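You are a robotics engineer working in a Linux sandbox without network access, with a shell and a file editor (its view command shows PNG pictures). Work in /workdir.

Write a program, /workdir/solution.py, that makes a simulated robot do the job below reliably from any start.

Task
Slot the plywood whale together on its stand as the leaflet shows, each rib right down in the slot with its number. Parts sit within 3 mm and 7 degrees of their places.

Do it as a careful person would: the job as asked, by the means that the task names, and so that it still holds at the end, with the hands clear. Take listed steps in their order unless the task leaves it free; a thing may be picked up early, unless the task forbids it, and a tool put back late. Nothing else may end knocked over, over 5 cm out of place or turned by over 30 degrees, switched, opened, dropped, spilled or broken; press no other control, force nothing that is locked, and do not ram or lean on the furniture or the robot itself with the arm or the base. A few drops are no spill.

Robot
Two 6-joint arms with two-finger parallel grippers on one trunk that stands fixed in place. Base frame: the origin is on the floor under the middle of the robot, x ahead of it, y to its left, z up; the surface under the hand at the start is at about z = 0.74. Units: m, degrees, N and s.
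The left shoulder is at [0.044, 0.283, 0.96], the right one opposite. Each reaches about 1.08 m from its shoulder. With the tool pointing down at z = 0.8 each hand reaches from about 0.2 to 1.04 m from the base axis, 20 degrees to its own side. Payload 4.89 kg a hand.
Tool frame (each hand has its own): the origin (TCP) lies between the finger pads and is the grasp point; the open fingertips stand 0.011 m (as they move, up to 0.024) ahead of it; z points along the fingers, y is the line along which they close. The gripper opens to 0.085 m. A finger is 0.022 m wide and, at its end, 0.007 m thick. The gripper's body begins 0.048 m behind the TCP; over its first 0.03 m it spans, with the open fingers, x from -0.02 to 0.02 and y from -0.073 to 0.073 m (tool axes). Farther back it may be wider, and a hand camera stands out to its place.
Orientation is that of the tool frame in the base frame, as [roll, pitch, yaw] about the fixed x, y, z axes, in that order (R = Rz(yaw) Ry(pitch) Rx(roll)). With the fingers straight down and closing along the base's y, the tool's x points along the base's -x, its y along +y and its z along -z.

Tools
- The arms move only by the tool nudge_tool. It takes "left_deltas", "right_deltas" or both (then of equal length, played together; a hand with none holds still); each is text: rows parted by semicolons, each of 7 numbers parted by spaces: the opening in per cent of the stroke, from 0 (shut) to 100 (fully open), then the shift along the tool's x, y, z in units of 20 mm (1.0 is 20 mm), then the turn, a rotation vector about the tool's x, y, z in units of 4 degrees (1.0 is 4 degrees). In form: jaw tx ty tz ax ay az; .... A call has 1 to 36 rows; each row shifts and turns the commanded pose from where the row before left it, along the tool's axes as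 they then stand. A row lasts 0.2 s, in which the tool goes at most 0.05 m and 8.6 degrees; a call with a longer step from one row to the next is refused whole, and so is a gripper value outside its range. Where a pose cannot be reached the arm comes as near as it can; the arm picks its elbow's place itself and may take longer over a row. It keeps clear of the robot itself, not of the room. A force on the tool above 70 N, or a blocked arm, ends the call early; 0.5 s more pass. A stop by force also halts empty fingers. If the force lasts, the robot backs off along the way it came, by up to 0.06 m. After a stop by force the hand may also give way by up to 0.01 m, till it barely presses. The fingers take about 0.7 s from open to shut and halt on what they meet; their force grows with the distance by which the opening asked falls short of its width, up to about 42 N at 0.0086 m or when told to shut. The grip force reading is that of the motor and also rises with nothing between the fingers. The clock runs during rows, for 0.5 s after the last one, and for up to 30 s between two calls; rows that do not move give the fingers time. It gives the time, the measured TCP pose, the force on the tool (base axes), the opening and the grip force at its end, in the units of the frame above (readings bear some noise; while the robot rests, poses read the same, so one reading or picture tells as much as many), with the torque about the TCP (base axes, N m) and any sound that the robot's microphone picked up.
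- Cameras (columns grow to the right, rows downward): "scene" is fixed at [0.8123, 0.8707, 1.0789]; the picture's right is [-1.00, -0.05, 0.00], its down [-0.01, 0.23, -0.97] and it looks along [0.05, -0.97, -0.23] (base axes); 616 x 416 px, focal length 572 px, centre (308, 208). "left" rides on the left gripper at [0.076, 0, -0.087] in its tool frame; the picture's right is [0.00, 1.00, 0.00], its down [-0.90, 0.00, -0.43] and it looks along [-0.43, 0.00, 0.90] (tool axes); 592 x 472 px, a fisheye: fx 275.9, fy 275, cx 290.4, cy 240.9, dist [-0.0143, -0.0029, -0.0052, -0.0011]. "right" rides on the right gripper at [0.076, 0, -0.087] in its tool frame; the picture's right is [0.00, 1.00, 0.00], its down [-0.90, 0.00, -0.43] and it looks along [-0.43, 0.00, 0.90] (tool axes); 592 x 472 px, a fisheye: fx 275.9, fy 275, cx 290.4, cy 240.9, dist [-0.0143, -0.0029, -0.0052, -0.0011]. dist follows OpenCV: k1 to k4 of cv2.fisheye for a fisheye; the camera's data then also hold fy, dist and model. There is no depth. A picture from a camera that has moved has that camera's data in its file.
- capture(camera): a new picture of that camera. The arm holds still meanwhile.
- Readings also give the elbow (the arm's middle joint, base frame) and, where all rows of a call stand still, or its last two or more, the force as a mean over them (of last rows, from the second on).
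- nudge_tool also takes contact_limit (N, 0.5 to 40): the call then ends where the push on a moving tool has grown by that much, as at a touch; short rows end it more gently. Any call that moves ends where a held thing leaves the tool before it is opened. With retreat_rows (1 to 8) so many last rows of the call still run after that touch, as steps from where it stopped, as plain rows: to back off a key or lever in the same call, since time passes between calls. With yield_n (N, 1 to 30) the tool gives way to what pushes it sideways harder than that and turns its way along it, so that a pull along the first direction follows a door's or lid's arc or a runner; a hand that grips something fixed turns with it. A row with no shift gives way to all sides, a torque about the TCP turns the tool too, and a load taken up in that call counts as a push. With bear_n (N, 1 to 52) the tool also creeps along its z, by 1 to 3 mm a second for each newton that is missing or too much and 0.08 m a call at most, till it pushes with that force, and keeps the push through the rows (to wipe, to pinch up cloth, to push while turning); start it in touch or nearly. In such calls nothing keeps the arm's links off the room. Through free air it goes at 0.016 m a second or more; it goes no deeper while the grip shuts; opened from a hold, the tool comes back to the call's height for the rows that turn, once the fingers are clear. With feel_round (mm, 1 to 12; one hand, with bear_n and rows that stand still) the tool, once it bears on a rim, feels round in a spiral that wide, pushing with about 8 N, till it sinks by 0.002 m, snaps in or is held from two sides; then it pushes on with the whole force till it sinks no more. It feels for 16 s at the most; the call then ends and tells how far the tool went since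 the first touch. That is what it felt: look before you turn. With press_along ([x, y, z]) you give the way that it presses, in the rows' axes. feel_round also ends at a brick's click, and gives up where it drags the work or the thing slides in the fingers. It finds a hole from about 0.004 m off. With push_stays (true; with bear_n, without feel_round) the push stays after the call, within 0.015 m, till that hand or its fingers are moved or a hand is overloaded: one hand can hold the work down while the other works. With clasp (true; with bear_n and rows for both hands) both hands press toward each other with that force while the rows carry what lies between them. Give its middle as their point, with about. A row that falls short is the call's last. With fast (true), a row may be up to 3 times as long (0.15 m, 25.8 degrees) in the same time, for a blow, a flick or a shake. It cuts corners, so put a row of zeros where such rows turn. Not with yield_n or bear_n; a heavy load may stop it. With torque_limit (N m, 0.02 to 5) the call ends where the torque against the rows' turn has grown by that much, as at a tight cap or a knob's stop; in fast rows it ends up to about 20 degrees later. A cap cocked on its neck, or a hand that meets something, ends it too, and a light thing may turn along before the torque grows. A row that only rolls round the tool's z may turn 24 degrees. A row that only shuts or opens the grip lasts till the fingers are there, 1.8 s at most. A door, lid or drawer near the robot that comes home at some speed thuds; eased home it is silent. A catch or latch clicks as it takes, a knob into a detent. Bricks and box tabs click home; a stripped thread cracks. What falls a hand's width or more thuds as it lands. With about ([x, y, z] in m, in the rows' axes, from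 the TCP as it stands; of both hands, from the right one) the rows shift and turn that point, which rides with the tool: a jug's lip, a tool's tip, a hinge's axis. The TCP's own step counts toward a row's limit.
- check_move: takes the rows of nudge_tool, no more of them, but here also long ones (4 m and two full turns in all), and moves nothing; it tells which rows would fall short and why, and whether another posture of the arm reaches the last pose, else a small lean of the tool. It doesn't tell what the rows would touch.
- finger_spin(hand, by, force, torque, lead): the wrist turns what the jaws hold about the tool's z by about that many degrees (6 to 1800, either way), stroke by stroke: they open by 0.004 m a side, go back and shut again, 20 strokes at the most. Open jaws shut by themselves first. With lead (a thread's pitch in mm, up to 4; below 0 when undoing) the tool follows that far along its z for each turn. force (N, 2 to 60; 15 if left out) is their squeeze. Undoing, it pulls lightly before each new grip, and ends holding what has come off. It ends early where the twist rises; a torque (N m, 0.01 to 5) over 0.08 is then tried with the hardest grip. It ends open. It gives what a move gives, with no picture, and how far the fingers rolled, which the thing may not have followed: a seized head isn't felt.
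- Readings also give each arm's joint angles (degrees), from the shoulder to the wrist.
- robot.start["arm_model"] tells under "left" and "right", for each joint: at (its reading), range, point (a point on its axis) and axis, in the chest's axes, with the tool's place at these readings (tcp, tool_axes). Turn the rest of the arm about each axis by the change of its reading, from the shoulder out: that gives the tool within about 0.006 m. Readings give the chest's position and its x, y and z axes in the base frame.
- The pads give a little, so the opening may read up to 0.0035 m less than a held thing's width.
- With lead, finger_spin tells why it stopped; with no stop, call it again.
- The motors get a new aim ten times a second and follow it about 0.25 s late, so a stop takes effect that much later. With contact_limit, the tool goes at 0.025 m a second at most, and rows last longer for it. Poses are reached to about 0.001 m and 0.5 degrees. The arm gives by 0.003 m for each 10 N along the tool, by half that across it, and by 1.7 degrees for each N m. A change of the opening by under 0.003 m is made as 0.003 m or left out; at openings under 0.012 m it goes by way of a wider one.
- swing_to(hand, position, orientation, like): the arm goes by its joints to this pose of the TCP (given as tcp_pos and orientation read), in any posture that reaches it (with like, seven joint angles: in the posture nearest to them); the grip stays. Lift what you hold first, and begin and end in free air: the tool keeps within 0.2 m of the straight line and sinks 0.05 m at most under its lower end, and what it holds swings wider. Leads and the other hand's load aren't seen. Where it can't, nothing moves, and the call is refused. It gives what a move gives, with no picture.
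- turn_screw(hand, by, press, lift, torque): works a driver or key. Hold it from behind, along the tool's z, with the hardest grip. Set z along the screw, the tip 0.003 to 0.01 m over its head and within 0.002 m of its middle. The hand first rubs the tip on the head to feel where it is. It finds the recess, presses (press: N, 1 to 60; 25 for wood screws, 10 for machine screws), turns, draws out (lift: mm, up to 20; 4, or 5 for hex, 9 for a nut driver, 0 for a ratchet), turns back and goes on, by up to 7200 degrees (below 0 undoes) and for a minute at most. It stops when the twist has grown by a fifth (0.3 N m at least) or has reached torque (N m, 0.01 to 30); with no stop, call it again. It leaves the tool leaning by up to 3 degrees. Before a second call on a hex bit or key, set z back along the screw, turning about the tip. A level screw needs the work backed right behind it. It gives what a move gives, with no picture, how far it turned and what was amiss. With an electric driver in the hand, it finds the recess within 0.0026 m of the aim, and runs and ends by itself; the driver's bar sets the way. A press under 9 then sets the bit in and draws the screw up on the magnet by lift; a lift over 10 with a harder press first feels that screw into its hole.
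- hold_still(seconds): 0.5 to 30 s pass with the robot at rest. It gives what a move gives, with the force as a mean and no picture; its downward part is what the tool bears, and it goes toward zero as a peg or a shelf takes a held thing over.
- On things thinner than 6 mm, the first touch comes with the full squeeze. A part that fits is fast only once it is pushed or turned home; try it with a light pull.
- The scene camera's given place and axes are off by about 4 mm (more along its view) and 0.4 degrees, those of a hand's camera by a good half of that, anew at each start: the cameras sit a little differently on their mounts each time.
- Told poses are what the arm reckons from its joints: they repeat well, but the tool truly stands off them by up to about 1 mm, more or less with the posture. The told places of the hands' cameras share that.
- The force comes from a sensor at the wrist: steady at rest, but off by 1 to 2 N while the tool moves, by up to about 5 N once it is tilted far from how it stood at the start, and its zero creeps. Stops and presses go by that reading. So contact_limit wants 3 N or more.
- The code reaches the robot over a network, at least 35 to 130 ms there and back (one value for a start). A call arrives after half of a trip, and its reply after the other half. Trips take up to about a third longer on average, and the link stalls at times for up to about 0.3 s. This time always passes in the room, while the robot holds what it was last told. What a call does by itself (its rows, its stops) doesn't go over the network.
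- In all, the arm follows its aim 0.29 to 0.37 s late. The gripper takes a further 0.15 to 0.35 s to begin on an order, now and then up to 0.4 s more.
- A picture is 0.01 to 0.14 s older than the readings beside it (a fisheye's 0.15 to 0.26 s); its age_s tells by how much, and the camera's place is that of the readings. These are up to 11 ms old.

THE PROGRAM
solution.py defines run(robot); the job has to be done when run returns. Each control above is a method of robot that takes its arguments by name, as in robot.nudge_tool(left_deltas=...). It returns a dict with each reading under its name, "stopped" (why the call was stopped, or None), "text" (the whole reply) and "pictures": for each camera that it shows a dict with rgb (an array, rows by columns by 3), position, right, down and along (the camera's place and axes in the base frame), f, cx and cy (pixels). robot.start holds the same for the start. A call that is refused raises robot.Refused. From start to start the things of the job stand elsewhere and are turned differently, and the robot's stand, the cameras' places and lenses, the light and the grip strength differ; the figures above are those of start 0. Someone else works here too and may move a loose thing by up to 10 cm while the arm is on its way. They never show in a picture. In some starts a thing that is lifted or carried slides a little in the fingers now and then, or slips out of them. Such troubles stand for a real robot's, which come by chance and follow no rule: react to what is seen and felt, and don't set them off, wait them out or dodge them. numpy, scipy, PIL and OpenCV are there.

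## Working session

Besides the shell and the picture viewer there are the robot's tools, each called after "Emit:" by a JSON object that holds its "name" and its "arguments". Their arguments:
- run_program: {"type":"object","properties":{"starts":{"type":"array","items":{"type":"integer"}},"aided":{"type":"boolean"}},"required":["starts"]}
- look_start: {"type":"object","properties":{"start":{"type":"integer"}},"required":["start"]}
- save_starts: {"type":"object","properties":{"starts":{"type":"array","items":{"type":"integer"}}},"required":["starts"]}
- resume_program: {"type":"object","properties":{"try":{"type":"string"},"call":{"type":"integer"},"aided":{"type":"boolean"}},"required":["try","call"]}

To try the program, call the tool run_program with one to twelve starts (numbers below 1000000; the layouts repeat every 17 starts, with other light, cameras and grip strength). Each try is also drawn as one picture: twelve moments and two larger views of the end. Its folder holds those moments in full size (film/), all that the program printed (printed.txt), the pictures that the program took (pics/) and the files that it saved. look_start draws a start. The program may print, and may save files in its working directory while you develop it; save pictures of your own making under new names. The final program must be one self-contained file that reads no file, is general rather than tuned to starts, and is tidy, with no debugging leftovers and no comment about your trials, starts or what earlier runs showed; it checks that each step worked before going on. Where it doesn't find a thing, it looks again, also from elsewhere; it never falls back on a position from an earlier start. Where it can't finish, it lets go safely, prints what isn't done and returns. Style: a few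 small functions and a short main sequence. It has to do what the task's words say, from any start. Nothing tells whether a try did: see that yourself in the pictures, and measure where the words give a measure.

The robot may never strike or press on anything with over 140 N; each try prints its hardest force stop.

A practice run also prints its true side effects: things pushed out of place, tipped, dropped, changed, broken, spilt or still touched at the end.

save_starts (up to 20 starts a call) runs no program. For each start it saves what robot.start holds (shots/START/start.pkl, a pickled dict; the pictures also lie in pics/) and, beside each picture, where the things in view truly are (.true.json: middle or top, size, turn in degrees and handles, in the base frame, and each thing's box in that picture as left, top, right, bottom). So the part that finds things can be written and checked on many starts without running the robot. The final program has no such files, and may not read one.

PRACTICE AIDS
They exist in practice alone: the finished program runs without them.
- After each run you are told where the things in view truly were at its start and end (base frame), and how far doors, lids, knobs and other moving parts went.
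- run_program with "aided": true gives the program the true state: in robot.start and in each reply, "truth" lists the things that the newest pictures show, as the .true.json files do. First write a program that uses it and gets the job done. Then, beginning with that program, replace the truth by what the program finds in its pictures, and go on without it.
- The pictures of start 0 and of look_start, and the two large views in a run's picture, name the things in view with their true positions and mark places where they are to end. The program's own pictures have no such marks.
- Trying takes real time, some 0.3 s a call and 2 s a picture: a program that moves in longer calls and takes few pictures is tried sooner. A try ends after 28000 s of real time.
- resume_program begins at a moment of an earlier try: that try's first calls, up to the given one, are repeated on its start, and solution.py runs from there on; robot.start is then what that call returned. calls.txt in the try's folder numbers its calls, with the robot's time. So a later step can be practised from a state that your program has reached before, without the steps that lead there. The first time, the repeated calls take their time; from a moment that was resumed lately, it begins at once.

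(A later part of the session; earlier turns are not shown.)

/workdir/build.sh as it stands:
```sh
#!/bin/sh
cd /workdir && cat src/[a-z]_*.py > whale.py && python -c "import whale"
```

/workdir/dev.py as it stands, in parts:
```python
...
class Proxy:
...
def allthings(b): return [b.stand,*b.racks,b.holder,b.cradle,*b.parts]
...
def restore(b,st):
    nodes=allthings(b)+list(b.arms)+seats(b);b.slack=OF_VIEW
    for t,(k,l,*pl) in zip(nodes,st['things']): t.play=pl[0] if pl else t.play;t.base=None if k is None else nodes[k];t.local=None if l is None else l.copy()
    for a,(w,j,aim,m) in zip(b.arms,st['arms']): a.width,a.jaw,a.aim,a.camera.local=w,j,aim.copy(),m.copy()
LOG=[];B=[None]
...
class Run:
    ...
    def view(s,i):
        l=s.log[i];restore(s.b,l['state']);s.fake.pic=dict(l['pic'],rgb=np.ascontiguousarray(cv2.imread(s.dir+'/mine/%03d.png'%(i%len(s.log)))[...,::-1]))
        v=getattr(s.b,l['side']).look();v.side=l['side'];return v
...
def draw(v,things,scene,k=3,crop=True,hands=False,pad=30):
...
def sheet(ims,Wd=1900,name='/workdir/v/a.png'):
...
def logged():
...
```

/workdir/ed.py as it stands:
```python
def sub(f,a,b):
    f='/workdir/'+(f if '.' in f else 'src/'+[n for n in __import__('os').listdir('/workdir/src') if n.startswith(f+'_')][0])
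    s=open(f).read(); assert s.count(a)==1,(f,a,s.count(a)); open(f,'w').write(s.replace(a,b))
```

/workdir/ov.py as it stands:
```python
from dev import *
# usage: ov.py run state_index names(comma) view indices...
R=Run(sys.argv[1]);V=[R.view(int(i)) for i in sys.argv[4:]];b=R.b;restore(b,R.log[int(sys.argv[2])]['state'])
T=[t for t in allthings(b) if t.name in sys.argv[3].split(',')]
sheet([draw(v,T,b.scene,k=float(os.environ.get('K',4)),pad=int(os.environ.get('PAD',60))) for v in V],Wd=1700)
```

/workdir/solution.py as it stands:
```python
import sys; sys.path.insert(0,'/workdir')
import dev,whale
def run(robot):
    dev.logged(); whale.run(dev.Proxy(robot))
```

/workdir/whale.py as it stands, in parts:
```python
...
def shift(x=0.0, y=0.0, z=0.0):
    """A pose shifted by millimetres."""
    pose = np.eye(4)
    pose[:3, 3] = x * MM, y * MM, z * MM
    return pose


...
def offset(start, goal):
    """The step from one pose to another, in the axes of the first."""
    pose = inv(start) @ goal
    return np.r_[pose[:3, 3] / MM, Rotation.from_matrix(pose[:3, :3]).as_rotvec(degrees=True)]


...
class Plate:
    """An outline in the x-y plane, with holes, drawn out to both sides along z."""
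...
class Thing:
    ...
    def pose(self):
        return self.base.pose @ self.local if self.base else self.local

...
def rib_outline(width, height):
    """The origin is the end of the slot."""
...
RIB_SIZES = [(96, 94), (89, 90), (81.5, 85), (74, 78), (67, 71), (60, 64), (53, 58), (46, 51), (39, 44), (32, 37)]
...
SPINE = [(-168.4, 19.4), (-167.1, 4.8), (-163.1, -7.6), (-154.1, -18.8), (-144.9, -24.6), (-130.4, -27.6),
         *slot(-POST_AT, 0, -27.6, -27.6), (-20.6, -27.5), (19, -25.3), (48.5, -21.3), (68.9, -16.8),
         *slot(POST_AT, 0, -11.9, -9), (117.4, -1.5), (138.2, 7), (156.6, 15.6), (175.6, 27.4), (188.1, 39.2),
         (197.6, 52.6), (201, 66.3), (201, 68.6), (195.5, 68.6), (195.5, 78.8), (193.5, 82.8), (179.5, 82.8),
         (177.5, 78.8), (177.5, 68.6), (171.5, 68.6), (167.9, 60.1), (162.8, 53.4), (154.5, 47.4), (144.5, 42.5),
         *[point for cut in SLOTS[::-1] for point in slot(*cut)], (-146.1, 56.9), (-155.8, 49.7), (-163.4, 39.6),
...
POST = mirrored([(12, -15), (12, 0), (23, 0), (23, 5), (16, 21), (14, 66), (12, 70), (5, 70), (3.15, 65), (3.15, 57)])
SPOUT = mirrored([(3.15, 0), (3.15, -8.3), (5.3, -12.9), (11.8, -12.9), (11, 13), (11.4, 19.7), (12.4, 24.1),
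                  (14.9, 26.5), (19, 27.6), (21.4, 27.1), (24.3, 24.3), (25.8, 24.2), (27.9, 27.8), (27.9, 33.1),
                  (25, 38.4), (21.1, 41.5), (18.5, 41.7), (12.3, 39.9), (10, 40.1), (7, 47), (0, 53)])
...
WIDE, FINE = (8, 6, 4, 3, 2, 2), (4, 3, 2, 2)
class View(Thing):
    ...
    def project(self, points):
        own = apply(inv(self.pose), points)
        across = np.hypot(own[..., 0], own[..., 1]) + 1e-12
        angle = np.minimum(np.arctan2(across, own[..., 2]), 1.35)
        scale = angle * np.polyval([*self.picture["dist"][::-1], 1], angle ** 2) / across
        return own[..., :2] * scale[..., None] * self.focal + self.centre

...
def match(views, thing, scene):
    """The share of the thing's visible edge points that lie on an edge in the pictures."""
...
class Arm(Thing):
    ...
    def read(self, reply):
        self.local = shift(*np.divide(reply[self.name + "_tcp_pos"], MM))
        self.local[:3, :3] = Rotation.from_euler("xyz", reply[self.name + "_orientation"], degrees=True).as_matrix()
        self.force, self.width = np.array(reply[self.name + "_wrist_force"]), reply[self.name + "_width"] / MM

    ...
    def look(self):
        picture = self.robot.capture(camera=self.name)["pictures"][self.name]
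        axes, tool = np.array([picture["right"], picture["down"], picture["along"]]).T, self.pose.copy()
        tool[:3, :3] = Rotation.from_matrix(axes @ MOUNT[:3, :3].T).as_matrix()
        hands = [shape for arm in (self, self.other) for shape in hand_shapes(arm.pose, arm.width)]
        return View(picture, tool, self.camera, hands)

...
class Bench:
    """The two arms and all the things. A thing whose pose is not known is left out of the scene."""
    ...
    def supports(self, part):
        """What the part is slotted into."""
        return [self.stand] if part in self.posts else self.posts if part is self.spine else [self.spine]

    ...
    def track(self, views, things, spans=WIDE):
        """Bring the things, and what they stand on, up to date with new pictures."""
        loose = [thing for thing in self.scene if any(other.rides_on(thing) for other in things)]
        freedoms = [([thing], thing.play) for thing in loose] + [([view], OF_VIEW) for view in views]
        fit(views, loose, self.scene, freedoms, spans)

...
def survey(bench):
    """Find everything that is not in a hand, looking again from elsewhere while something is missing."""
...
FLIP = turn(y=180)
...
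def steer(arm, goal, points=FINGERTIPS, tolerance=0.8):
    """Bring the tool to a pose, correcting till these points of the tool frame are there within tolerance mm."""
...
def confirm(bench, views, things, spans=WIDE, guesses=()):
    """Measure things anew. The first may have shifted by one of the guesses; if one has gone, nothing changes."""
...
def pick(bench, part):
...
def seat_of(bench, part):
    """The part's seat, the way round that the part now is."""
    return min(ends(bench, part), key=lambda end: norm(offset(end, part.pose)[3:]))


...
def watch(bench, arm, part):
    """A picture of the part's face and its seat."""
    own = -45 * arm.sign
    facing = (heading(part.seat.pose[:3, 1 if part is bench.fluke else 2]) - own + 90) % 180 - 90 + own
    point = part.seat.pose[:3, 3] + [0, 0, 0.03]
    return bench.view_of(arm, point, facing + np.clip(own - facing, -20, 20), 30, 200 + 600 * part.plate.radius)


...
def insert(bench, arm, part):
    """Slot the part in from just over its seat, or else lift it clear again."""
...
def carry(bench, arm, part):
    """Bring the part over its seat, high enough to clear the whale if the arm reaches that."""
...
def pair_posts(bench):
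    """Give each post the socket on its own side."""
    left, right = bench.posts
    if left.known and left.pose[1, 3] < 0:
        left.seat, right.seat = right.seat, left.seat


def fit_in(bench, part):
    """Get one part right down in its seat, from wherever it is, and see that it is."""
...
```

```bash
cd /workdir; ls runs | tail -5; python -c "import whale"; sed -n '/^fluke/,$p' runs/028_start36/dev.txt | cut -c1-190 | grep -v -E 'placed|BEAR 20' | head -48
```

```text
027_start38
028_start36
028_start45
028_start46
028_start55
fluke #504 t=989 00:09:11
  confirm #507 [128] fluke 0.91 moved -1.7 0.0 0.0 0.0 -0.0 -0.0  
  grip right swing [ 32. -23.  55.] at [ 4.  2. 16.] lean 0 spare 25
  confirm #509 [128, 129] fluke 0.90/0.94 moved -0.0 -0.0 -0.0 0.0 0.0 -0.0  
  picked #515 right F 1.7 -0.1 -1.3 w 45.2
  confirm #519 [130, 131] fluke 0.93/0.77 spine 0.82/0.89 moved 0.0 0.4 -0.4 0.2 -0.4 -0.1  
  confirm #522 [132, 133] fluke 0.94/0.78 spine 0.83/0.89 moved 0.3 0.1 -0.5 0.3 0.1 0.1  
    lower #530 0.4 0.4 17.3 -0.0 -0.0 -0.3 -> 0.6 0.3 13.4 F 1.9 1.0 1.1 False
    BEAR 6 #531 went 0.1 2.9 0.0 F 0.9 -1.7 3.5 swing 3.9 -39.4 5.5
  confirm #538 [134, 135] fluke 0.87/0.80 spine 0.80/0.85 moved -0.1 -0.1 0.2 -0.2 -0.2 0.1  
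  confirm #541 [136, 137] fluke 0.92/0.79 spine 0.76/0.87 moved 0.3 0.0 -0.0 -0.1 0.2 0.1  
    lower #551 0.1 0.2 17.1 -0.2 -0.1 -0.1 -> 0.1 -0.2 13.1 F 2.7 0.3 0.8 False
    BEAR 6 #552 went -0.1 2.5 0.1 F 1.6 -1.8 3.9 swing 4.0 -39.4 6.3
  confirm #559 [138, 139] fluke 0.90/0.79 spine 0.79/0.85 moved -0.2 -0.1 0.3 -0.2 -0.2 -0.1  
  confirm #562 [140, 141] fluke 0.95/0.78 spine 0.77/0.88 moved 0.2 0.1 -0.1 -0.1 0.1 0.1  
    lower #572 0.3 0.4 16.8 0.2 0.1 0.2 -> 0.7 -0.0 13.6 F 2.3 0.5 1.3 False
    BEAR 6 #573 went 0.0 2.5 -0.1 F 0.9 -0.7 5.5 swing 4.1 -39.6 6.6
  confirm #580 [142, 143] fluke 0.85/0.79 spine 0.83/0.85 moved -0.2 -0.0 0.2 -0.1 -0.1 0.1  
  confirm #583 [144, 145] fluke 0.92/0.78 spine 0.76/0.87 moved 0.3 0.0 -0.2 -0.1 0.1 0.1  
    lower #590 -0.1 -0.4 16.8 -0.3 0.0 -0.1 -> -0.4 -0.0 13.5 F 1.6 1.6 1.2 False
    BEAR 6 #591 went -0.3 2.4 -0.2 F 1.0 -0.6 3.8 swing 4.0 -39.1 6.6
  confirm #598 [146, 147] fluke 0.85/0.74 spine 0.79/0.84 moved -0.1 -0.1 0.2 -0.1 -0.1 0.0  
  confirm #601 [148, 149] fluke 0.94/0.75 spine 0.74/0.85 moved -0.0 -0.0 0.0 0.0 -0.0 0.1  
    lower #608 0.2 -0.1 17.4 -0.3 -0.2 0.0 -> 0.2 0.3 13.6 F 1.4 1.1 0.9 False
    BEAR 6 #609 went 0.0 2.8 0.0 F 0.9 -1.3 4.3 swing 3.6 -39.1 6.1
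  confirm #616 [150, 151] fluke 0.91/0.73 spine 0.83/0.87 moved 0.1 -0.0 0.1 0.2 0.1 0.2  
  confirm #619 [152, 153] fluke 0.95/0.73 spine 0.77/0.85 moved -0.1 -0.0 0.0 -0.2 0.0 -0.0  
    lower #625 0.1 0.2 17.9 -0.2 -0.2 0.3 -> 0.2 0.7 13.7 F 2.0 0.5 1.5 False
    BEAR 6 #626 went -2.8 0.0 0.0 F 3.7 -1.7 4.6 swing 3.8 -39.5 6.4
  confirm #633 [154, 155] fluke 0.87/0.75 spine 0.87/0.86 moved 0.4 0.1 -0.0 -0.3 -0.0 -0.1  
  confirm #636 [156, 157] fluke 0.95/0.75 spine 0.77/0.89 moved -0.1 -0.1 -0.2 0.1 0.0 0.1  
    lower #646 -0.3 0.1 17.7 -0.0 0.1 0.3 -> -0.3 0.2 13.4 F 1.7 1.5 1.3 False
   # 647 nudge_tool STOPPED stopped in row 5 (right hand): it sank and bears again, or is held from two sides; the commanded pose is now the measured one
    BEAR 6 #647 went 1.8 0.2 -14.1 F 2.5 0.6 0.8 swing 3.9 -39.4 7.5
    lower #647 -2.1 0.4 -0.7 0.2 0.1 0.3 -> -2.1 0.4 -0.7 F 2.5 0.6 0.8 True
    press #649 -0.8:4 -0.7:1 side 2
  confirm #655 [158, 159] fluke 0.89/0.85 spine 0.78/0.85 moved 1.5 -0.6 0.3 0.3 -0.1 -0.4  SEAT -0.8 0.0 -0.4 0.5 -0.0 -0.1
inspect #665 [] 
   post 1 0.3 0.3 -0.2 -0.1 0.7 0.1 
   post 2 0.7 -0.6 -0.1 -0.3 0.5 0.2 
   spine -0.1 -0.0 0.1 -0.5 0.1 -0.1 
   rib 1 0.2 -0.4 0.0 -0.0 1.3 0.0 
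   rib 2 0.2 -0.4 0.1 0.1 -1.8 0.3 
   rib 3 0.2 0.0 -0.1 0.1 0.0 0.4 
   rib 4 -0.5 0.3 0.3 -0.3 0.2 -0.6 
   rib 5 0.8 0.3 -0.2 0.3 -0.0 -0.0 
   rib 6 -0.4 0.3 0.1 -0.1 0.2 -0.2 
   rib 7 0.4 0.3 -0.2 0.3 0.0 -0.2 
```

```bash
cd /workdir; sed -n '/^post 1/,/^spine/p' runs/028_start36/dev.txt | cut -c1-190; echo; sed -n '/^fluke/,$p' runs/028_start55/dev.txt | cut -c1-190
```

```text
post 1 #27 t=50 23:52:20
  confirm #30 [12] post 1 0.85 moved -0.0 0.0 0.1 -0.1 0.0 -0.2  
  grip right swing [-0.  0. 95.] at [ 1. 60. -0.] lean 0 spare 239
  confirm #32 [12, 13] post 1 0.85/0.94 moved -0.0 0.0 0.1 -0.0 -0.0 0.1  
  picked #36 right F 0.2 0.0 -0.3 w 5.9
  confirm #40 [14, 15] post 1 0.57/0.97 stand 0.76/0.72 moved 0.9 0.0 0.3 0.2 0.9 0.7  
  confirm #43 [16, 17] post 1 0.65/0.98 stand 0.72/0.73 moved 0.4 0.2 0.0 -0.2 0.5 -0.5  
    lower #49 0.4 15.5 -0.4 -0.1 0.2 -0.1 -> 0.5 6.6 -0.1 F -0.3 0.2 0.1 True
    lower #50 0.5 6.6 -0.1 -0.1 0.2 -0.1 -> 0.3 4.1 -0.2 F -0.1 0.1 0.5 True
    press #57 2.4:3 1.9:7 1.2:9 0.3:12 -0.8:14 -0.8:19 -0.8:2 side 3
  placed #61  stand [828.1 -22.2 752. ] yaw -78.78 zro
  confirm #61 [18, 19] post 1 0.52/0.92 stand 0.72/0.65 moved -0.6 3.6 0.0 0.0 0.2 0.2  SEAT -0.3 2.9 0.1 -0.2 0.5 -0.6
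    press #70 5.8:0 4.2:0 1.0:0 -0.3:2 -0.4:6 -0.3:1 side 1
  PUSH_HOME #71 
  confirm #75 [20, 21] post 1 0.74/0.87 stand 0.61/0.71 moved -0.3 -2.1 0.2 0.1 0.2 -0.5  SEAT 0.0 0.8 -0.1 -0.3 0.7 -0.1
post 2 #75 t=161 23:53:55
  confirm #78 [22] post 2 0.87 moved -0.0 0.0 0.3 0.0 0.0 -0.2  
  grip left swing [-0.  0. 90.] at [ 1. 60. -0.] lean 0 spare 188
  confirm #80 [22, 23] post 2 0.83/0.81 moved -0.0 0.0 0.3 0.0 -0.1 0.6  
  picked #84 left F -0.2 -0.3 -0.4 w 5.9
  confirm #88 [24, 25] post 2 0.30/0.89 stand 0.76/0.66 moved 5.3 -0.6 5.3 0.2 1.7 -0.2  
  confirm #95 [26, 27] post 2 0.32/0.90 stand 0.67/0.56 moved -0.4 -0.1 -1.4 -0.0 -1.5 0.3  
    lower #100 0.0 15.8 0.3 -0.2 -0.1 -0.3 -> 0.5 11.2 0.5 F -0.3 -0.2 1.8 False
   # 101 nudge_tool STOPPED stopped in row 5 (left hand): it sank and bears again, or is held from two sides; the commanded pose is now the measured one
    BEAR 6 #101 went -2.7 0.6 -6.9 F 0.1 -0.1 1.2 swing -0.3 0.7 10.9
    lower #101 4.5 4.4 1.1 0.3 -0.2 1.0 -> 4.5 4.4 1.1 F 0.1 -0.1 1.2 True
    press #109 4.4:4 4.2:10 3.9:13 3.3:16 2.8:20 0.4:20 -1.9:20 -2.3:-1 side 3
  placed #113  stand [828.5 -22.  751.9] yaw -78.98 zro
  confirm #113 [28, 29] post 2 0.77/0.93 stand 0.44/0.49 moved 1.6 0.7 0.9 0.2 0.2 -0.2  SEAT 3.2 -1.6 0.0 0.1 0.2 1.0
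    press #120 2.4:1 -0.6:1 -0.7:5 -0.7:2 side 1
  PUSH_HOME #121 
  confirm #125 [30, 31] post 2 0.67/0.83 stand 0.62/0.68 moved 2.1 0.9 0.4 0.3 0.0 0.4  SEAT 1.0 -0.6 -0.4 -0.3 0.2 0.6
spine #125 t=258 23:55:48

fluke #440 t=852 00:07:29
  confirm #443 [124] fluke 0.86 moved 1.0 0.0 0.5 0.0 0.1 0.0  
  grip right swing [-18. -25. 132.] at [15.  4. 15.] lean 0 spare 11
  confirm #445 [124, 125] fluke 0.87/0.89 moved 0.1 0.0 0.3 0.0 -0.1 -0.0  
  picked #450 right F -0.7 0.3 0.7 w 41.0
  confirm #454 [126, 127] fluke 0.86/0.81 spine 0.76/0.04 moved 0.4 0.2 -1.1 -0.1 -0.9 1.0  
  confirm #457 [128, 129] fluke 0.89/0.89 spine 0.81/0.57 moved -0.2 -0.0 0.3 0.0 0.2 0.2  
    BEAR 20 #460 went 0.4 -0.2 -0.4 F -1.1 -0.7 20.8 swing -6.0 -19.7 -16.9
    lower #466 -0.2 0.0 17.1 0.2 0.0 -0.1 -> -1.1 -0.5 12.9 F -1.4 -1.0 0.7 False
    BEAR 6 #467 went -5.4 0.3 -8.4 F -2.9 -5.9 5.4 swing -10.8 29.1 8.6
    lower #467 3.6 1.9 4.7 0.5 1.1 -4.0 -> 3.6 1.9 4.7 F -2.9 -5.9 5.4 True
    press #470 2.7:8 2.6:11 2.8:5 side 6
  placed #472 TROUBLE it did not go in stand [ 848.1 -110.7  751.9] yaw -106.85
  confirm #477 [130, 131] fluke 0.20/0.21 spine 0.74/0.05 moved 0.0 0.0 0.0 0.0 0.0 -0.0 TROUBLE the fluke is not where it was 
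  placed #477 TROUBLE the fluke is not where it was stand [ 848.1 -110.7  751.9] yaw -106.85
  find holder False  
   # 497 nudge_tool STOPPED stopped in row 7 (right hand): the held thing left the tool; the commanded pose is now the measured one
survey #497 TROUBLE the right arm did not get there: stopped in row 7 (right hand): the held thing left the tool; the commanded pose is now the measured one ['-0.8 -0.3 -0.8 -0.2 -0.1 0.1', 
  GAVE UP #497 TROUBLE the right arm did not get there: stopped in row 7 (right hand): the held thing left the tool; the commanded pose is now the measured one
```

```bash
cd /workdir; K=3 PAD=30 python ov.py 028_start36 134 "fluke" 132 133; cat > ov2.py <<'E'
from dev import *
# usage: ov2.py name run:view:state ...   crops about a point of a thing, with and without overlay
ims=[];k=float(os.environ.get('K',5));r=int(os.environ.get('R',70))
for a in sys.argv[2:]:
    run,i,s=a.split(':');R=Run(run);v=R.view(int(i));b=R.b
    if int(s)!=int(i):
        arms=[(x.local.copy()) for x in b.arms];restore(b,R.log[int(s)]['state'])
        for x,l in zip(b.arms,arms): x.local=l
    T=[t for t in allthings(b) if t.name in sys.argv[1].split(',')]
    if os.environ.get('FIT'): b.track([v],T,FINE)
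    c=v.project(T[0].pose[:3,3]);im=draw(v,T if not os.environ.get('RAW') else [],b.scene,k=k,crop=False)[::-1,::-1]
    im=np.pad(im,((int(r*k),)*2,(int(r*k),)*2,(0,0)));x,y=(c*k).astype(int);ims.append(np.ascontiguousarray(im[y:y+int(2*r*k),x:x+int(2*r*k)][::-1,::-1]))
sheet(ims,Wd=1700)
E
K=3 R=90 RAW=1 python ov2.py fluke,spine 028_start36:132:132 028_start36:133:133 028_start55:128:128 028_start55:129:129 028_start55:130:130 028_start55:131:131
```

```text
(no output)
```

View /workdir/v/a.png

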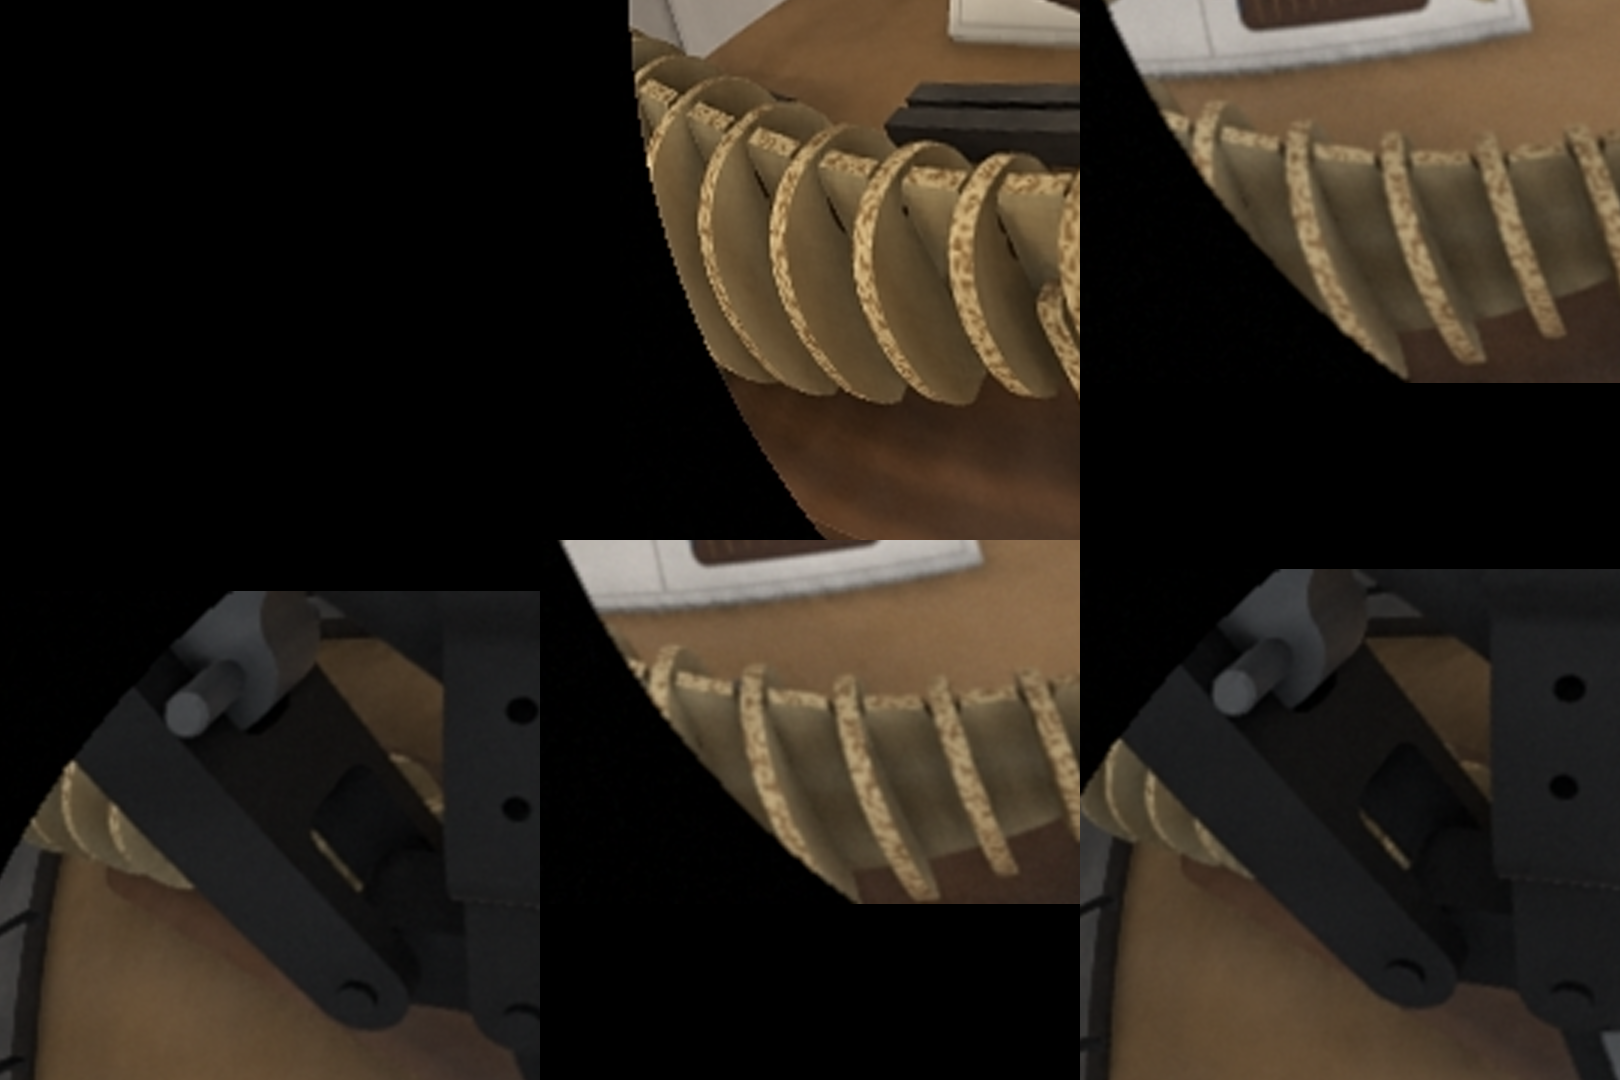

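```bash
cd /workdir; sed -i "s/T=\[t for t in allthings(b) if t.name in sys.argv\[1\].split(',')\]/T=[t for n in sys.argv[1].split(',') for t in allthings(b) if t.name==n]/" ov2.py; K=2.6 R=100 RAW=1 python ov2.py fluke,spine 028_start36:132:132 028_start36:133:133 028_start55:128:128 028_start55:129:129 028_start55:130:130 028_start55:131:131
```

```text
(no output)
```

View /workdir/v/a.png

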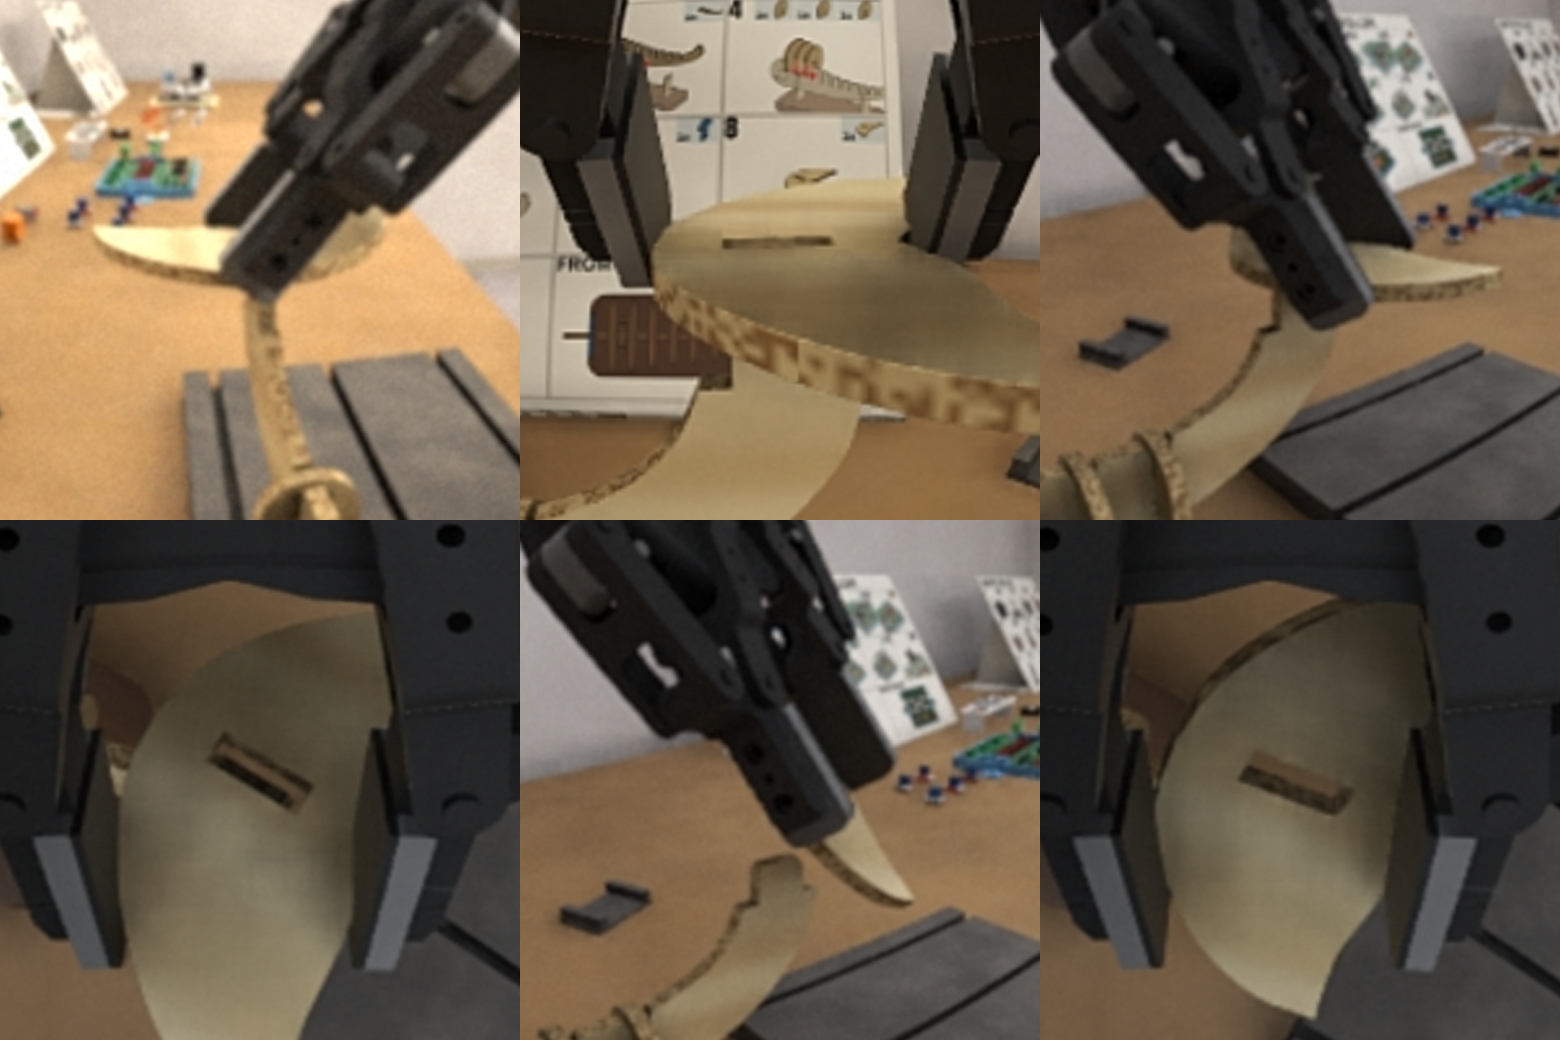

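```bash
cd /workdir; cat > slides.py <<'E'
import sys,glob,re
for d in sorted(sum([glob.glob('runs/%s*'%a) for a in sys.argv[1:]],[])):
    L=open(d+'/dev.txt').read().split('\n');out=[];k=0
    for i,l in enumerate(L):
        if l.startswith('  picked'):
            k+=1
            for m in L[i+1:i+3]:
                g=re.search(r'confirm #\d+ \[(\d+), \d+\] (\w+ ?\d*) ([\d.]+)/([\d.]+) .*moved (\S+) (\S+) (\S+) (\S+) (\S+) (\S+)',m)
                if g:
                    v=[float(x) for x in g.groups()[2:]]
                    if min(v[:2])<.6 or max(map(abs,v[2:5]))>2 or max(map(abs,v[5:]))>1.5: out.append('lift%d pic%s %s %s'%(k,g[1],g[2],v))
    print(d,k,*out,sep='\n   ')
E
python slides.py 026 028; K=4 R=60 python ov2.py "post 2" 028_start36:24:26 028_start36:25:26 028_start36:26:26 028_start36:24:24 028_start36:25:24; sed -n '56,64p' runs/028_start45/calls.txt; grep -B6 -A2 'left the tool' runs/028_start45/dev.txt | head -12 | cut -c1-170
```

```text
runs/026_start28
   5
   lift1 pic14 post 1 [0.56, 0.97, -0.0, -0.5, -0.3, 0.2, 2.1, 0.1]
runs/026_start38
   5
   lift3 pic30 spine [0.87, 0.88, -0.3, 0.5, -2.1, -0.2, 0.1, 0.1]
runs/028_start36
   15
   lift1 pic14 post 1 [0.57, 0.97, 0.9, 0.0, 0.3, 0.2, 0.9, 0.7]
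   lift2 pic24 post 2 [0.3, 0.89, 5.3, -0.6, 5.3, 0.2, 1.7, -0.2]
   lift2 pic26 post 2 [0.32, 0.9, -0.4, -0.1, -1.4, -0.0, -1.5, 0.3]
   lift7 pic66 rib 4 [0.75, 0.76, 1.6, -0.9, 2.5, 0.5, 2.8, 0.5]
   lift7 pic68 rib 4 [0.84, 0.57, 0.3, -0.5, -0.6, 0.8, 0.5, 0.0]
   lift8 pic74 rib 5 [0.91, 0.84, 1.7, 1.0, 1.6, -0.7, 4.1, -0.7]
   lift13 pic114 rib 10 [0.67, 0.12, -0.4, -0.0, -0.9, -0.1, 0.2, 0.2]
   lift13 pic116 rib 10 [0.66, 0.11, 0.2, -0.0, -0.0, 0.1, -0.1, -0.1]
runs/028_start45
   2
   lift1 pic14 post 1 [0.57, 0.94, -0.7, -0.3, 1.2, -0.3, 1.9, -0.6]
   lift1 pic16 post 1 [0.51, 0.9, 0.0, 0.2, 0.6, -0.2, 0.7, -0.2]
runs/028_start46
   15
   lift2 pic22 post 2 [0.56, 0.93, -0.4, -0.9, 0.2, 0.1, 1.4, -0.5]
   lift3 pic30 spine [0.83, 0.78, -0.7, -0.1, -2.4, -0.5, 0.2, 0.4]
   lift13 pic110 rib 10 [0.78, 0.19, -1.5, 0.0, -0.1, -0.0, -0.7, -0.3]
   lift13 pic112 rib 10 [0.89, 0.12, 0.0, 0.2, -0.0, -0.3, 0.3, -0.5]
   lift15 pic126 fluke [0.88, 0.81, -0.8, -1.1, 0.7, -0.9, -0.1, -1.7]
runs/028_start55
   15
   lift1 pic14 post 1 [0.63, 0.94, 0.7, 0.0, 2.1, 0.5, 2.3, 1.1]
   lift3 pic30 spine [0.81, 0.84, -0.4, 0.7, -2.2, 0.0, 0.2, 0.1]
   lift7 pic62 rib 4 [0.67, 0.68, 0.0, -1.3, 0.1, 0.8, 1.4, 1.8]
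   lift9 pic80 rib 6 [0.66, 0.72, 1.2, 0.2, -0.2, 0.5, -2.2, -0.1]
   lift11 pic96 rib 8 [0.82, 0.55, -0.1, -0.3, -0.4, 0.3, -0.8, -0.0]
   lift13 pic110 rib 10 [0.72, 0.24, 0.2, -0.2, -0.7, 0.4, 0.5, -0.1]
   lift13 pic112 rib 10 [0.66, 0.17, -0.2, -0.0, 0.2, 0.1, -0.2, 0.3]
56 135.0 s capture
57 136.3 s nudge_tool
58 137.4 s nudge_tool
59 140.2 s nudge_tool
60 141.5 s nudge_tool
61 143.0 s nudge_tool
62 145.4 s nudge_tool
63 146.3 s nudge_tool
64 150.1 s nudge_tool
  confirm #51 [18, 19] post 1 0.69/0.75 stand 0.65/0.71 moved -0.5 3.0 -0.5 0.7 -0.1 0.9  SEAT 0.0 1.7 -0.5 0.4 0.3 0.2
post 2 #51 t=122 23:53:28
  confirm #54 [20] post 2 0.89 moved 0.0 0.1 -0.2 -0.1 0.0 -0.1  
  grip left swing [-0.  0. 95.] at [ 1. 60. -0.] lean 0 spare 278
  confirm #56 [20, 21] post 2 0.89/0.86 moved -0.0 0.1 0.1 -0.0 -0.0 0.1  
  picked #61 left F -0.4 0.0 -0.5 w 6.1
   # 62 nudge_tool STOPPED stopped in row 9 (left hand): the held thing left the tool; the commanded pose is now the measured one
  placed #62 TROUBLE the left arm did not get there: stopped in row 9 (left hand): the held thing left the tool; the commanded pose is now the measured one stand [760.5  
survey #115  ['-0.6 1.2 3.7 -0.3 0.1 0.1', '-0.0 0.5 -0.1 -0.2 0.1 0.1'] missing ['post 2']
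survey #167  ['-0.6 1.2 3.7 -0.2 0.2 0.0', '0.1 0.4 0.1 -0.2 0.1 0.1'] missing ['post 2']
```

View /workdir/v/a.png

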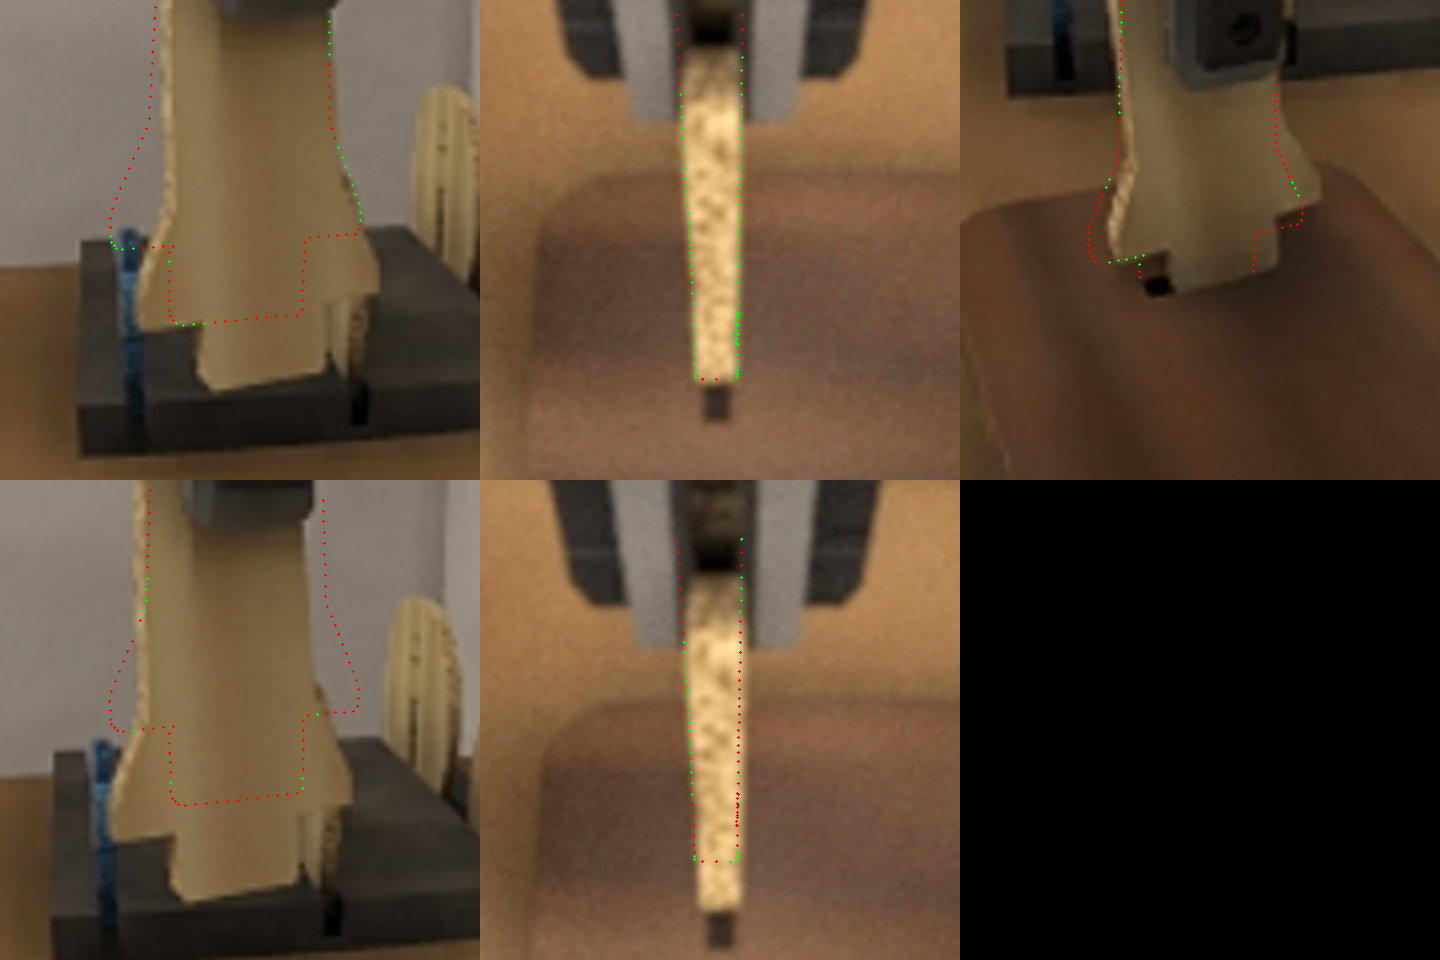

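```bash
cd /workdir; cat > ev.py <<'E'
from dev import *
import re
def cases(d):
    L=open(d+'/dev.txt').read().split('\n');cur=None
    for i,l in enumerate(L):
        g=re.search(r'confirm #\d+ \[(\d+), (\d+)\] (post \d|rib \d+|spine|spout|fluke) ',l)
        if g and L[i-1].startswith('  picked'): yield 'hand',int(g[1]),int(g[2]),g[3]
        elif g and L[i-1].startswith('  placed') and 'SEAT' in l: yield 'seat',int(g[1]),int(g[2]),g[3]
def run(dirs,setup,spans=dict(hand=WIDE,seat=FINE)):
    out=collections.defaultdict(list)
    for d in dirs:
        R=Run(d);setup(R.b);b=R.b
        for kind,i,j,name in cases(R.dir):
            V=[R.view(i),R.view(j)];p=[t for t in b.parts if t.name==name][0];pre=p.local.copy()
            if kind=='seat':
                p.local=pre=min((np.eye(4),FLIP),key=lambda e:norm(offset(e,p.local)[3:]));p.play=(3,3,3,3,3,3)
            b.track(V,[p,*b.supports(p)],spans[kind])
            d=np.r_[(p.local-pre)[:3,3]*1e3,Rotation.from_matrix((p.local@inv(pre))[:3,:3]).as_rotvec(degrees=True)]
            out[kind,name.split()[0]].append(np.r_[d,[match([v],p,b.scene) for v in V]])
    for k in sorted(out):
        a=np.array(out[k]);print('%-16s'%' '.join(k),len(a),'rms',np.sqrt((a[:,:6]**2).mean(0)).round(1),'max',abs(a[:,:6]).max(0).round(1),'match',np.median(a[:,6:],0),a[:,6:].min(0))
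D=['028_start46','028_start55','026_start28','026_start38']
def creased(b):
    for p in b.posts: p.plate=Plate(POST,creases=True)
    for p,s in zip(b.ribs,RIB_SIZES): p.plate=Plate(rib_outline(*s),creases=True)
    b.spine.plate=Plate(SPINE,creases=True);b.spout.plate=Plate(SPOUT,creases=True)
if __name__=='__main__': run(D,creased if sys.argv[1]=='c' else lambda b:0)
E
export OMP_NUM_THREADS=1; (python ev.py n > o1.txt 2>&1 & python ev.py c > o2.txt 2>&1; wait); cat o1.txt; echo; cat o2.txt
```

```text
hand fluke       2 rms [0.7 0.8 0.9 0.7 0.6 1.4] max [0.8 1.1 1.1 0.9 0.9 1.7] match [0.87 0.81] [0.86 0.81]
hand post        8 rms [0.4 0.4 0.9 0.2 1.1 0.6] max [0.7 0.9 2.1 0.5 2.3 1.1] match [0.63 0.93] [0.52 0.72]
hand rib         24 rms [0.7 0.5 0.6 0.5 0.7 0.6] max [1.5 1.  1.5 1.2 1.5 1.5] match [0.84 0.84] [0.61 0.19]
hand spine       4 rms [0.4 0.4 2.1 0.3 0.2 0.2] max [0.7 0.7 2.4 0.5 0.2 0.4] match [0.84 0.86] [0.81 0.78]
hand spout       2 rms [0.2 0.5 0.8 0.1 0.3 0.2] max [0.3 0.7 1.1 0.1 0.3 0.2] match [0.96 0.83] [0.96 0.7 ]
seat fluke       1 rms [0.2 0.3 0.4 0.3 0.5 0.5] max [0.2 0.3 0.4 0.3 0.5 0.5] match [0.95 0.91] [0.95 0.91]
seat post        8 rms [1.3 0.6 0.4 0.1 0.2 0.6] max [2.5 1.3 0.8 0.2 0.3 1.3] match [0.79 0.91] [0.47 0.8 ]
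seat rib         24 rms [0.3 0.5 0.2 0.3 0.5 0.4] max [0.7 1.4 0.5 0.5 1.  1. ] match [0.76 0.94] [0.58 0.87]
seat spine       4 rms [0.6 0.3 0.4 0.5 0.1 0.1] max [0.8 0.4 0.6 0.7 0.1 0.1] match [0.8 0.9] [0.79 0.87]
seat spout       2 rms [0.4 0.1 0.1 0.2 0.6 0.7] max [0.5 0.2 0.2 0.3 0.8 1. ] match [0.89 0.93] [0.87 0.92]

hand fluke       2 rms [0.7 0.8 0.9 0.7 0.6 1.4] max [0.8 1.1 1.1 0.9 0.9 1.7] match [0.87 0.82] [0.86 0.81]
hand post        8 rms [0.5 0.6 0.9 0.2 0.3 0.5] max [0.9 1.2 1.3 0.3 0.7 0.9] match [0.66 0.9 ] [0.59 0.74]
hand rib         24 rms [0.7 0.7 0.5 0.4 0.6 0.6] max [1.8 1.4 1.2 1.1 1.6 1.4] match [0.79 0.85] [0.66 0.19]
hand spine       4 rms [0.4 0.4 2.1 0.3 0.2 0.2] max [0.5 0.7 2.5 0.5 0.2 0.4] match [0.82 0.83] [0.78 0.71]
hand spout       2 rms [0.2 0.5 0.8 0.1 0.2 0.3] max [0.3 0.7 1.1 0.1 0.3 0.3] match [0.79 0.83] [0.76 0.72]
seat fluke       1 rms [0.1 0.3 0.3 0.3 0.4 0.5] max [0.1 0.3 0.3 0.3 0.4 0.5] match [0.96 0.92] [0.96 0.92]
seat post        8 rms [0.9 0.4 0.3 0.1 0.4 0.4] max [2.5 0.8 0.8 0.2 0.5 1.1] match [0.71 0.89] [0.32 0.81]
seat rib         24 rms [0.2 0.5 0.3 0.4 0.5 0.6] max [0.7 1.3 0.7 1.1 1.  1.6] match [0.81 0.93] [0.62 0.85]
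seat spine       4 rms [0.5 0.3 0.4 0.4 0.1 0. ] max [0.7 0.4 0.6 0.6 0.1 0.1] match [0.8  0.89] [0.77 0.87]
seat spout       2 rms [0.4 0.1 0.1 0.3 0.6 0.7] max [0.5 0.1 0.2 0.4 0.9 1. ] match [0.75 0.94] [0.69 0.93]
```

```bash
cd /workdir; python - <<'E'
from ed import sub
sub('d','Plate(POST))','Plate(POST, creases=True))')
E
./build.sh; cat > rig.py <<'E'
import sys; sys.path.insert(0,'/workdir')
import dev,whale as W
from dev import *
def run(robot):
    dev.logged();r=Proxy(robot);b=W.Bench(r)
    W.survey(b);W.pair_posts(b)
    for p in (*b.posts,b.spine,b.ribs[2],b.ribs[4]): W.fit_in(b,p)
    p=b.fluke;W.pick(b,p);arm=p.base;W.carry(b,arm,p)
    W.confirm(b,[W.watch(b,arm.other,p),arm.look()],[p,b.spine])
    W.steer(arm, shift(z=19) @ W.seat_of(b,p) @ inv(p.local), tolerance=3)
    W.confirm(b,[arm.other.look(),arm.look()],[p,b.spine],FINE);arm.look();print(r.n,len(LOG))
E
cp rig.py solution.py
```

```text
(no output)
```

Emit:
{"name": "run_program", "arguments": {"starts": [46,32], "aided": true}}

```text
start 46: the program ran to its end; ended at 384 s after 193 calls; force stops 0; side effects: wh fluke is still touched; picture: runs/029_start46/film.png
truly, at the start (base frame, m): whale stand middle [0.873, -0.108, 0.752], turned -88.0 degrees; forked post middle [0.752, 0.226, 0.788], turned -1.0 degrees; forked post middle [0.753, -0.404, 0.788], turned 18.0 degrees; whale spine middle [0.975, -0.059, 0.798], turned -93.0 degrees; whale rib middle [0.902, 0.201, 0.793], turned -1.0 degrees; whale rib middle [0.923, -0.44, 0.791], turned 18.0 degrees; whale rib middle [0.821, -0.371, 0.788], turned 18.0 degrees; whale rib middle [0.825, 0.102, 0.785], turned -1.0 degrees; whale rib middle [0.889, -0.338, 0.782], turned 18.0 degrees; whale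 rib middle [0.9, 0.092, 0.778], turned -1.0 degrees; whale rib middle [0.854, -0.47, 0.775], turned 18.0 degrees; whale rib middle [0.827, 0.207, 0.771], turned -1.0 degrees; whale rib middle [0.781, -0.489, 0.768], turned 18.0 degrees; whale rib middle [0.751, 0.153, 0.764], turned -1.0 degrees; water spout middle [0.749, 0.086, 0.779], turned -1.0 degrees; tail fluke middle [1.068, -0.439, 0.757], turned -6.0 degrees
truly, at the end (base frame, m): whale stand middle [0.873, -0.108, 0.752], turned -88.0 degrees; forked post middle [0.87, -0.017, 0.792], turned -88.0 degrees; forked post middle [0.875, -0.199, 0.792], turned -88.0 degrees; whale spine middle [0.873, -0.124, 0.849], turned -88.0 degrees; whale rib middle [0.901, 0.201, 0.793], turned -1.0 degrees; whale rib middle [0.923, -0.44, 0.791], turned 18.0 degrees; whale rib middle [0.871, -0.056, 0.835], turned -89.0 degrees; whale rib middle [0.825, 0.102, 0.785], turned -1.0 degrees; whale rib middle [0.873, -0.108, 0.829], turned -89.0 degrees; whale rib middle [0.9, 0.092, 0.778], turned -1.0 degrees; whale rib middle [0.854, -0.47, 0.775], turned 18.0 degrees; whale rib middle [0.827, 0.207, 0.771], turned -1.0 degrees; whale rib middle [0.781, -0.489, 0.768], turned 18.0 degrees; whale rib middle [0.751, 0.153, 0.764], turned -1.0 degrees; water spout middle [0.749, 0.086, 0.779], turned -1.0 degrees; tail fluke middle [0.878, -0.302, 0.912], turned -89.0 degrees
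193 59

start 32: the program ran to its end; ended at 382 s after 191 calls; force stops 0; side effects: wh fluke is still touched; picture: runs/029_start32/film.png
truly, at the start (base frame, m): whale stand middle [0.832, 0.041, 0.752], turned -101.0 degrees; forked post middle [0.747, 0.39, 0.788], turned 6.0 degrees; forked post middle [0.712, -0.257, 0.788], turned -1.0 degrees; whale spine middle [1.02, -0.001, 0.798], turned -89.0 degrees; whale rib middle [0.899, 0.384, 0.793], turned 6.0 degrees; whale rib middle [0.861, -0.347, 0.791], turned -1.0 degrees; whale rib middle [0.787, -0.248, 0.788], turned -1.0 degrees; whale rib middle [0.835, 0.276, 0.785], turned 6.0 degrees; whale rib middle [0.862, -0.239, 0.782], turned -1.0 degrees; whale rib middle [0.911, 0.277, 0.778], turned 6.0 degrees; whale rib middle [0.786, -0.353, 0.775], turned -1.0 degrees; whale rib middle [0.824, 0.381, 0.771], turned 6.0 degrees; whale rib middle [0.711, -0.347, 0.768], turned -1.0 degrees; whale rib middle [0.755, 0.318, 0.764], turned 6.0 degrees; water spout middle [0.763, 0.251, 0.779], turned 6.0 degrees; tail fluke middle [0.957, -0.289, 0.757], turned -7.0 degrees
truly, at the end (base frame, m): whale stand middle [0.832, 0.041, 0.752], turned -101.0 degrees; forked post middle [0.85, 0.13, 0.792], turned -101.0 degrees; forked post middle [0.814, -0.048, 0.792], turned -101.0 degrees; whale spine middle [0.829, 0.025, 0.849], turned -101.0 degrees; whale rib middle [0.898, 0.384, 0.793], turned 6.0 degrees; whale rib middle [0.861, -0.347, 0.791], turned -1.0 degrees; whale rib middle [0.842, 0.092, 0.835], turned -102.0 degrees; whale rib middle [0.835, 0.276, 0.785], turned 6.0 degrees; whale rib middle [0.832, 0.041, 0.829], turned -102.0 degrees; whale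 rib middle [0.786, -0.353, 0.775], turned -1.0 degrees; whale rib middle [0.823, 0.381, 0.771], turned 6.0 degrees; whale rib middle [0.711, -0.347, 0.768], turned -1.0 degrees; whale rib middle [0.755, 0.318, 0.764], turned 6.0 degrees; water spout middle [0.762, 0.251, 0.779], turned 6.0 degrees; tail fluke middle [0.794, -0.149, 0.911], turned -101.0 degrees; slotted rack middle [0.787, -0.298, 0.75], turned -91.0 degrees
191 59
```

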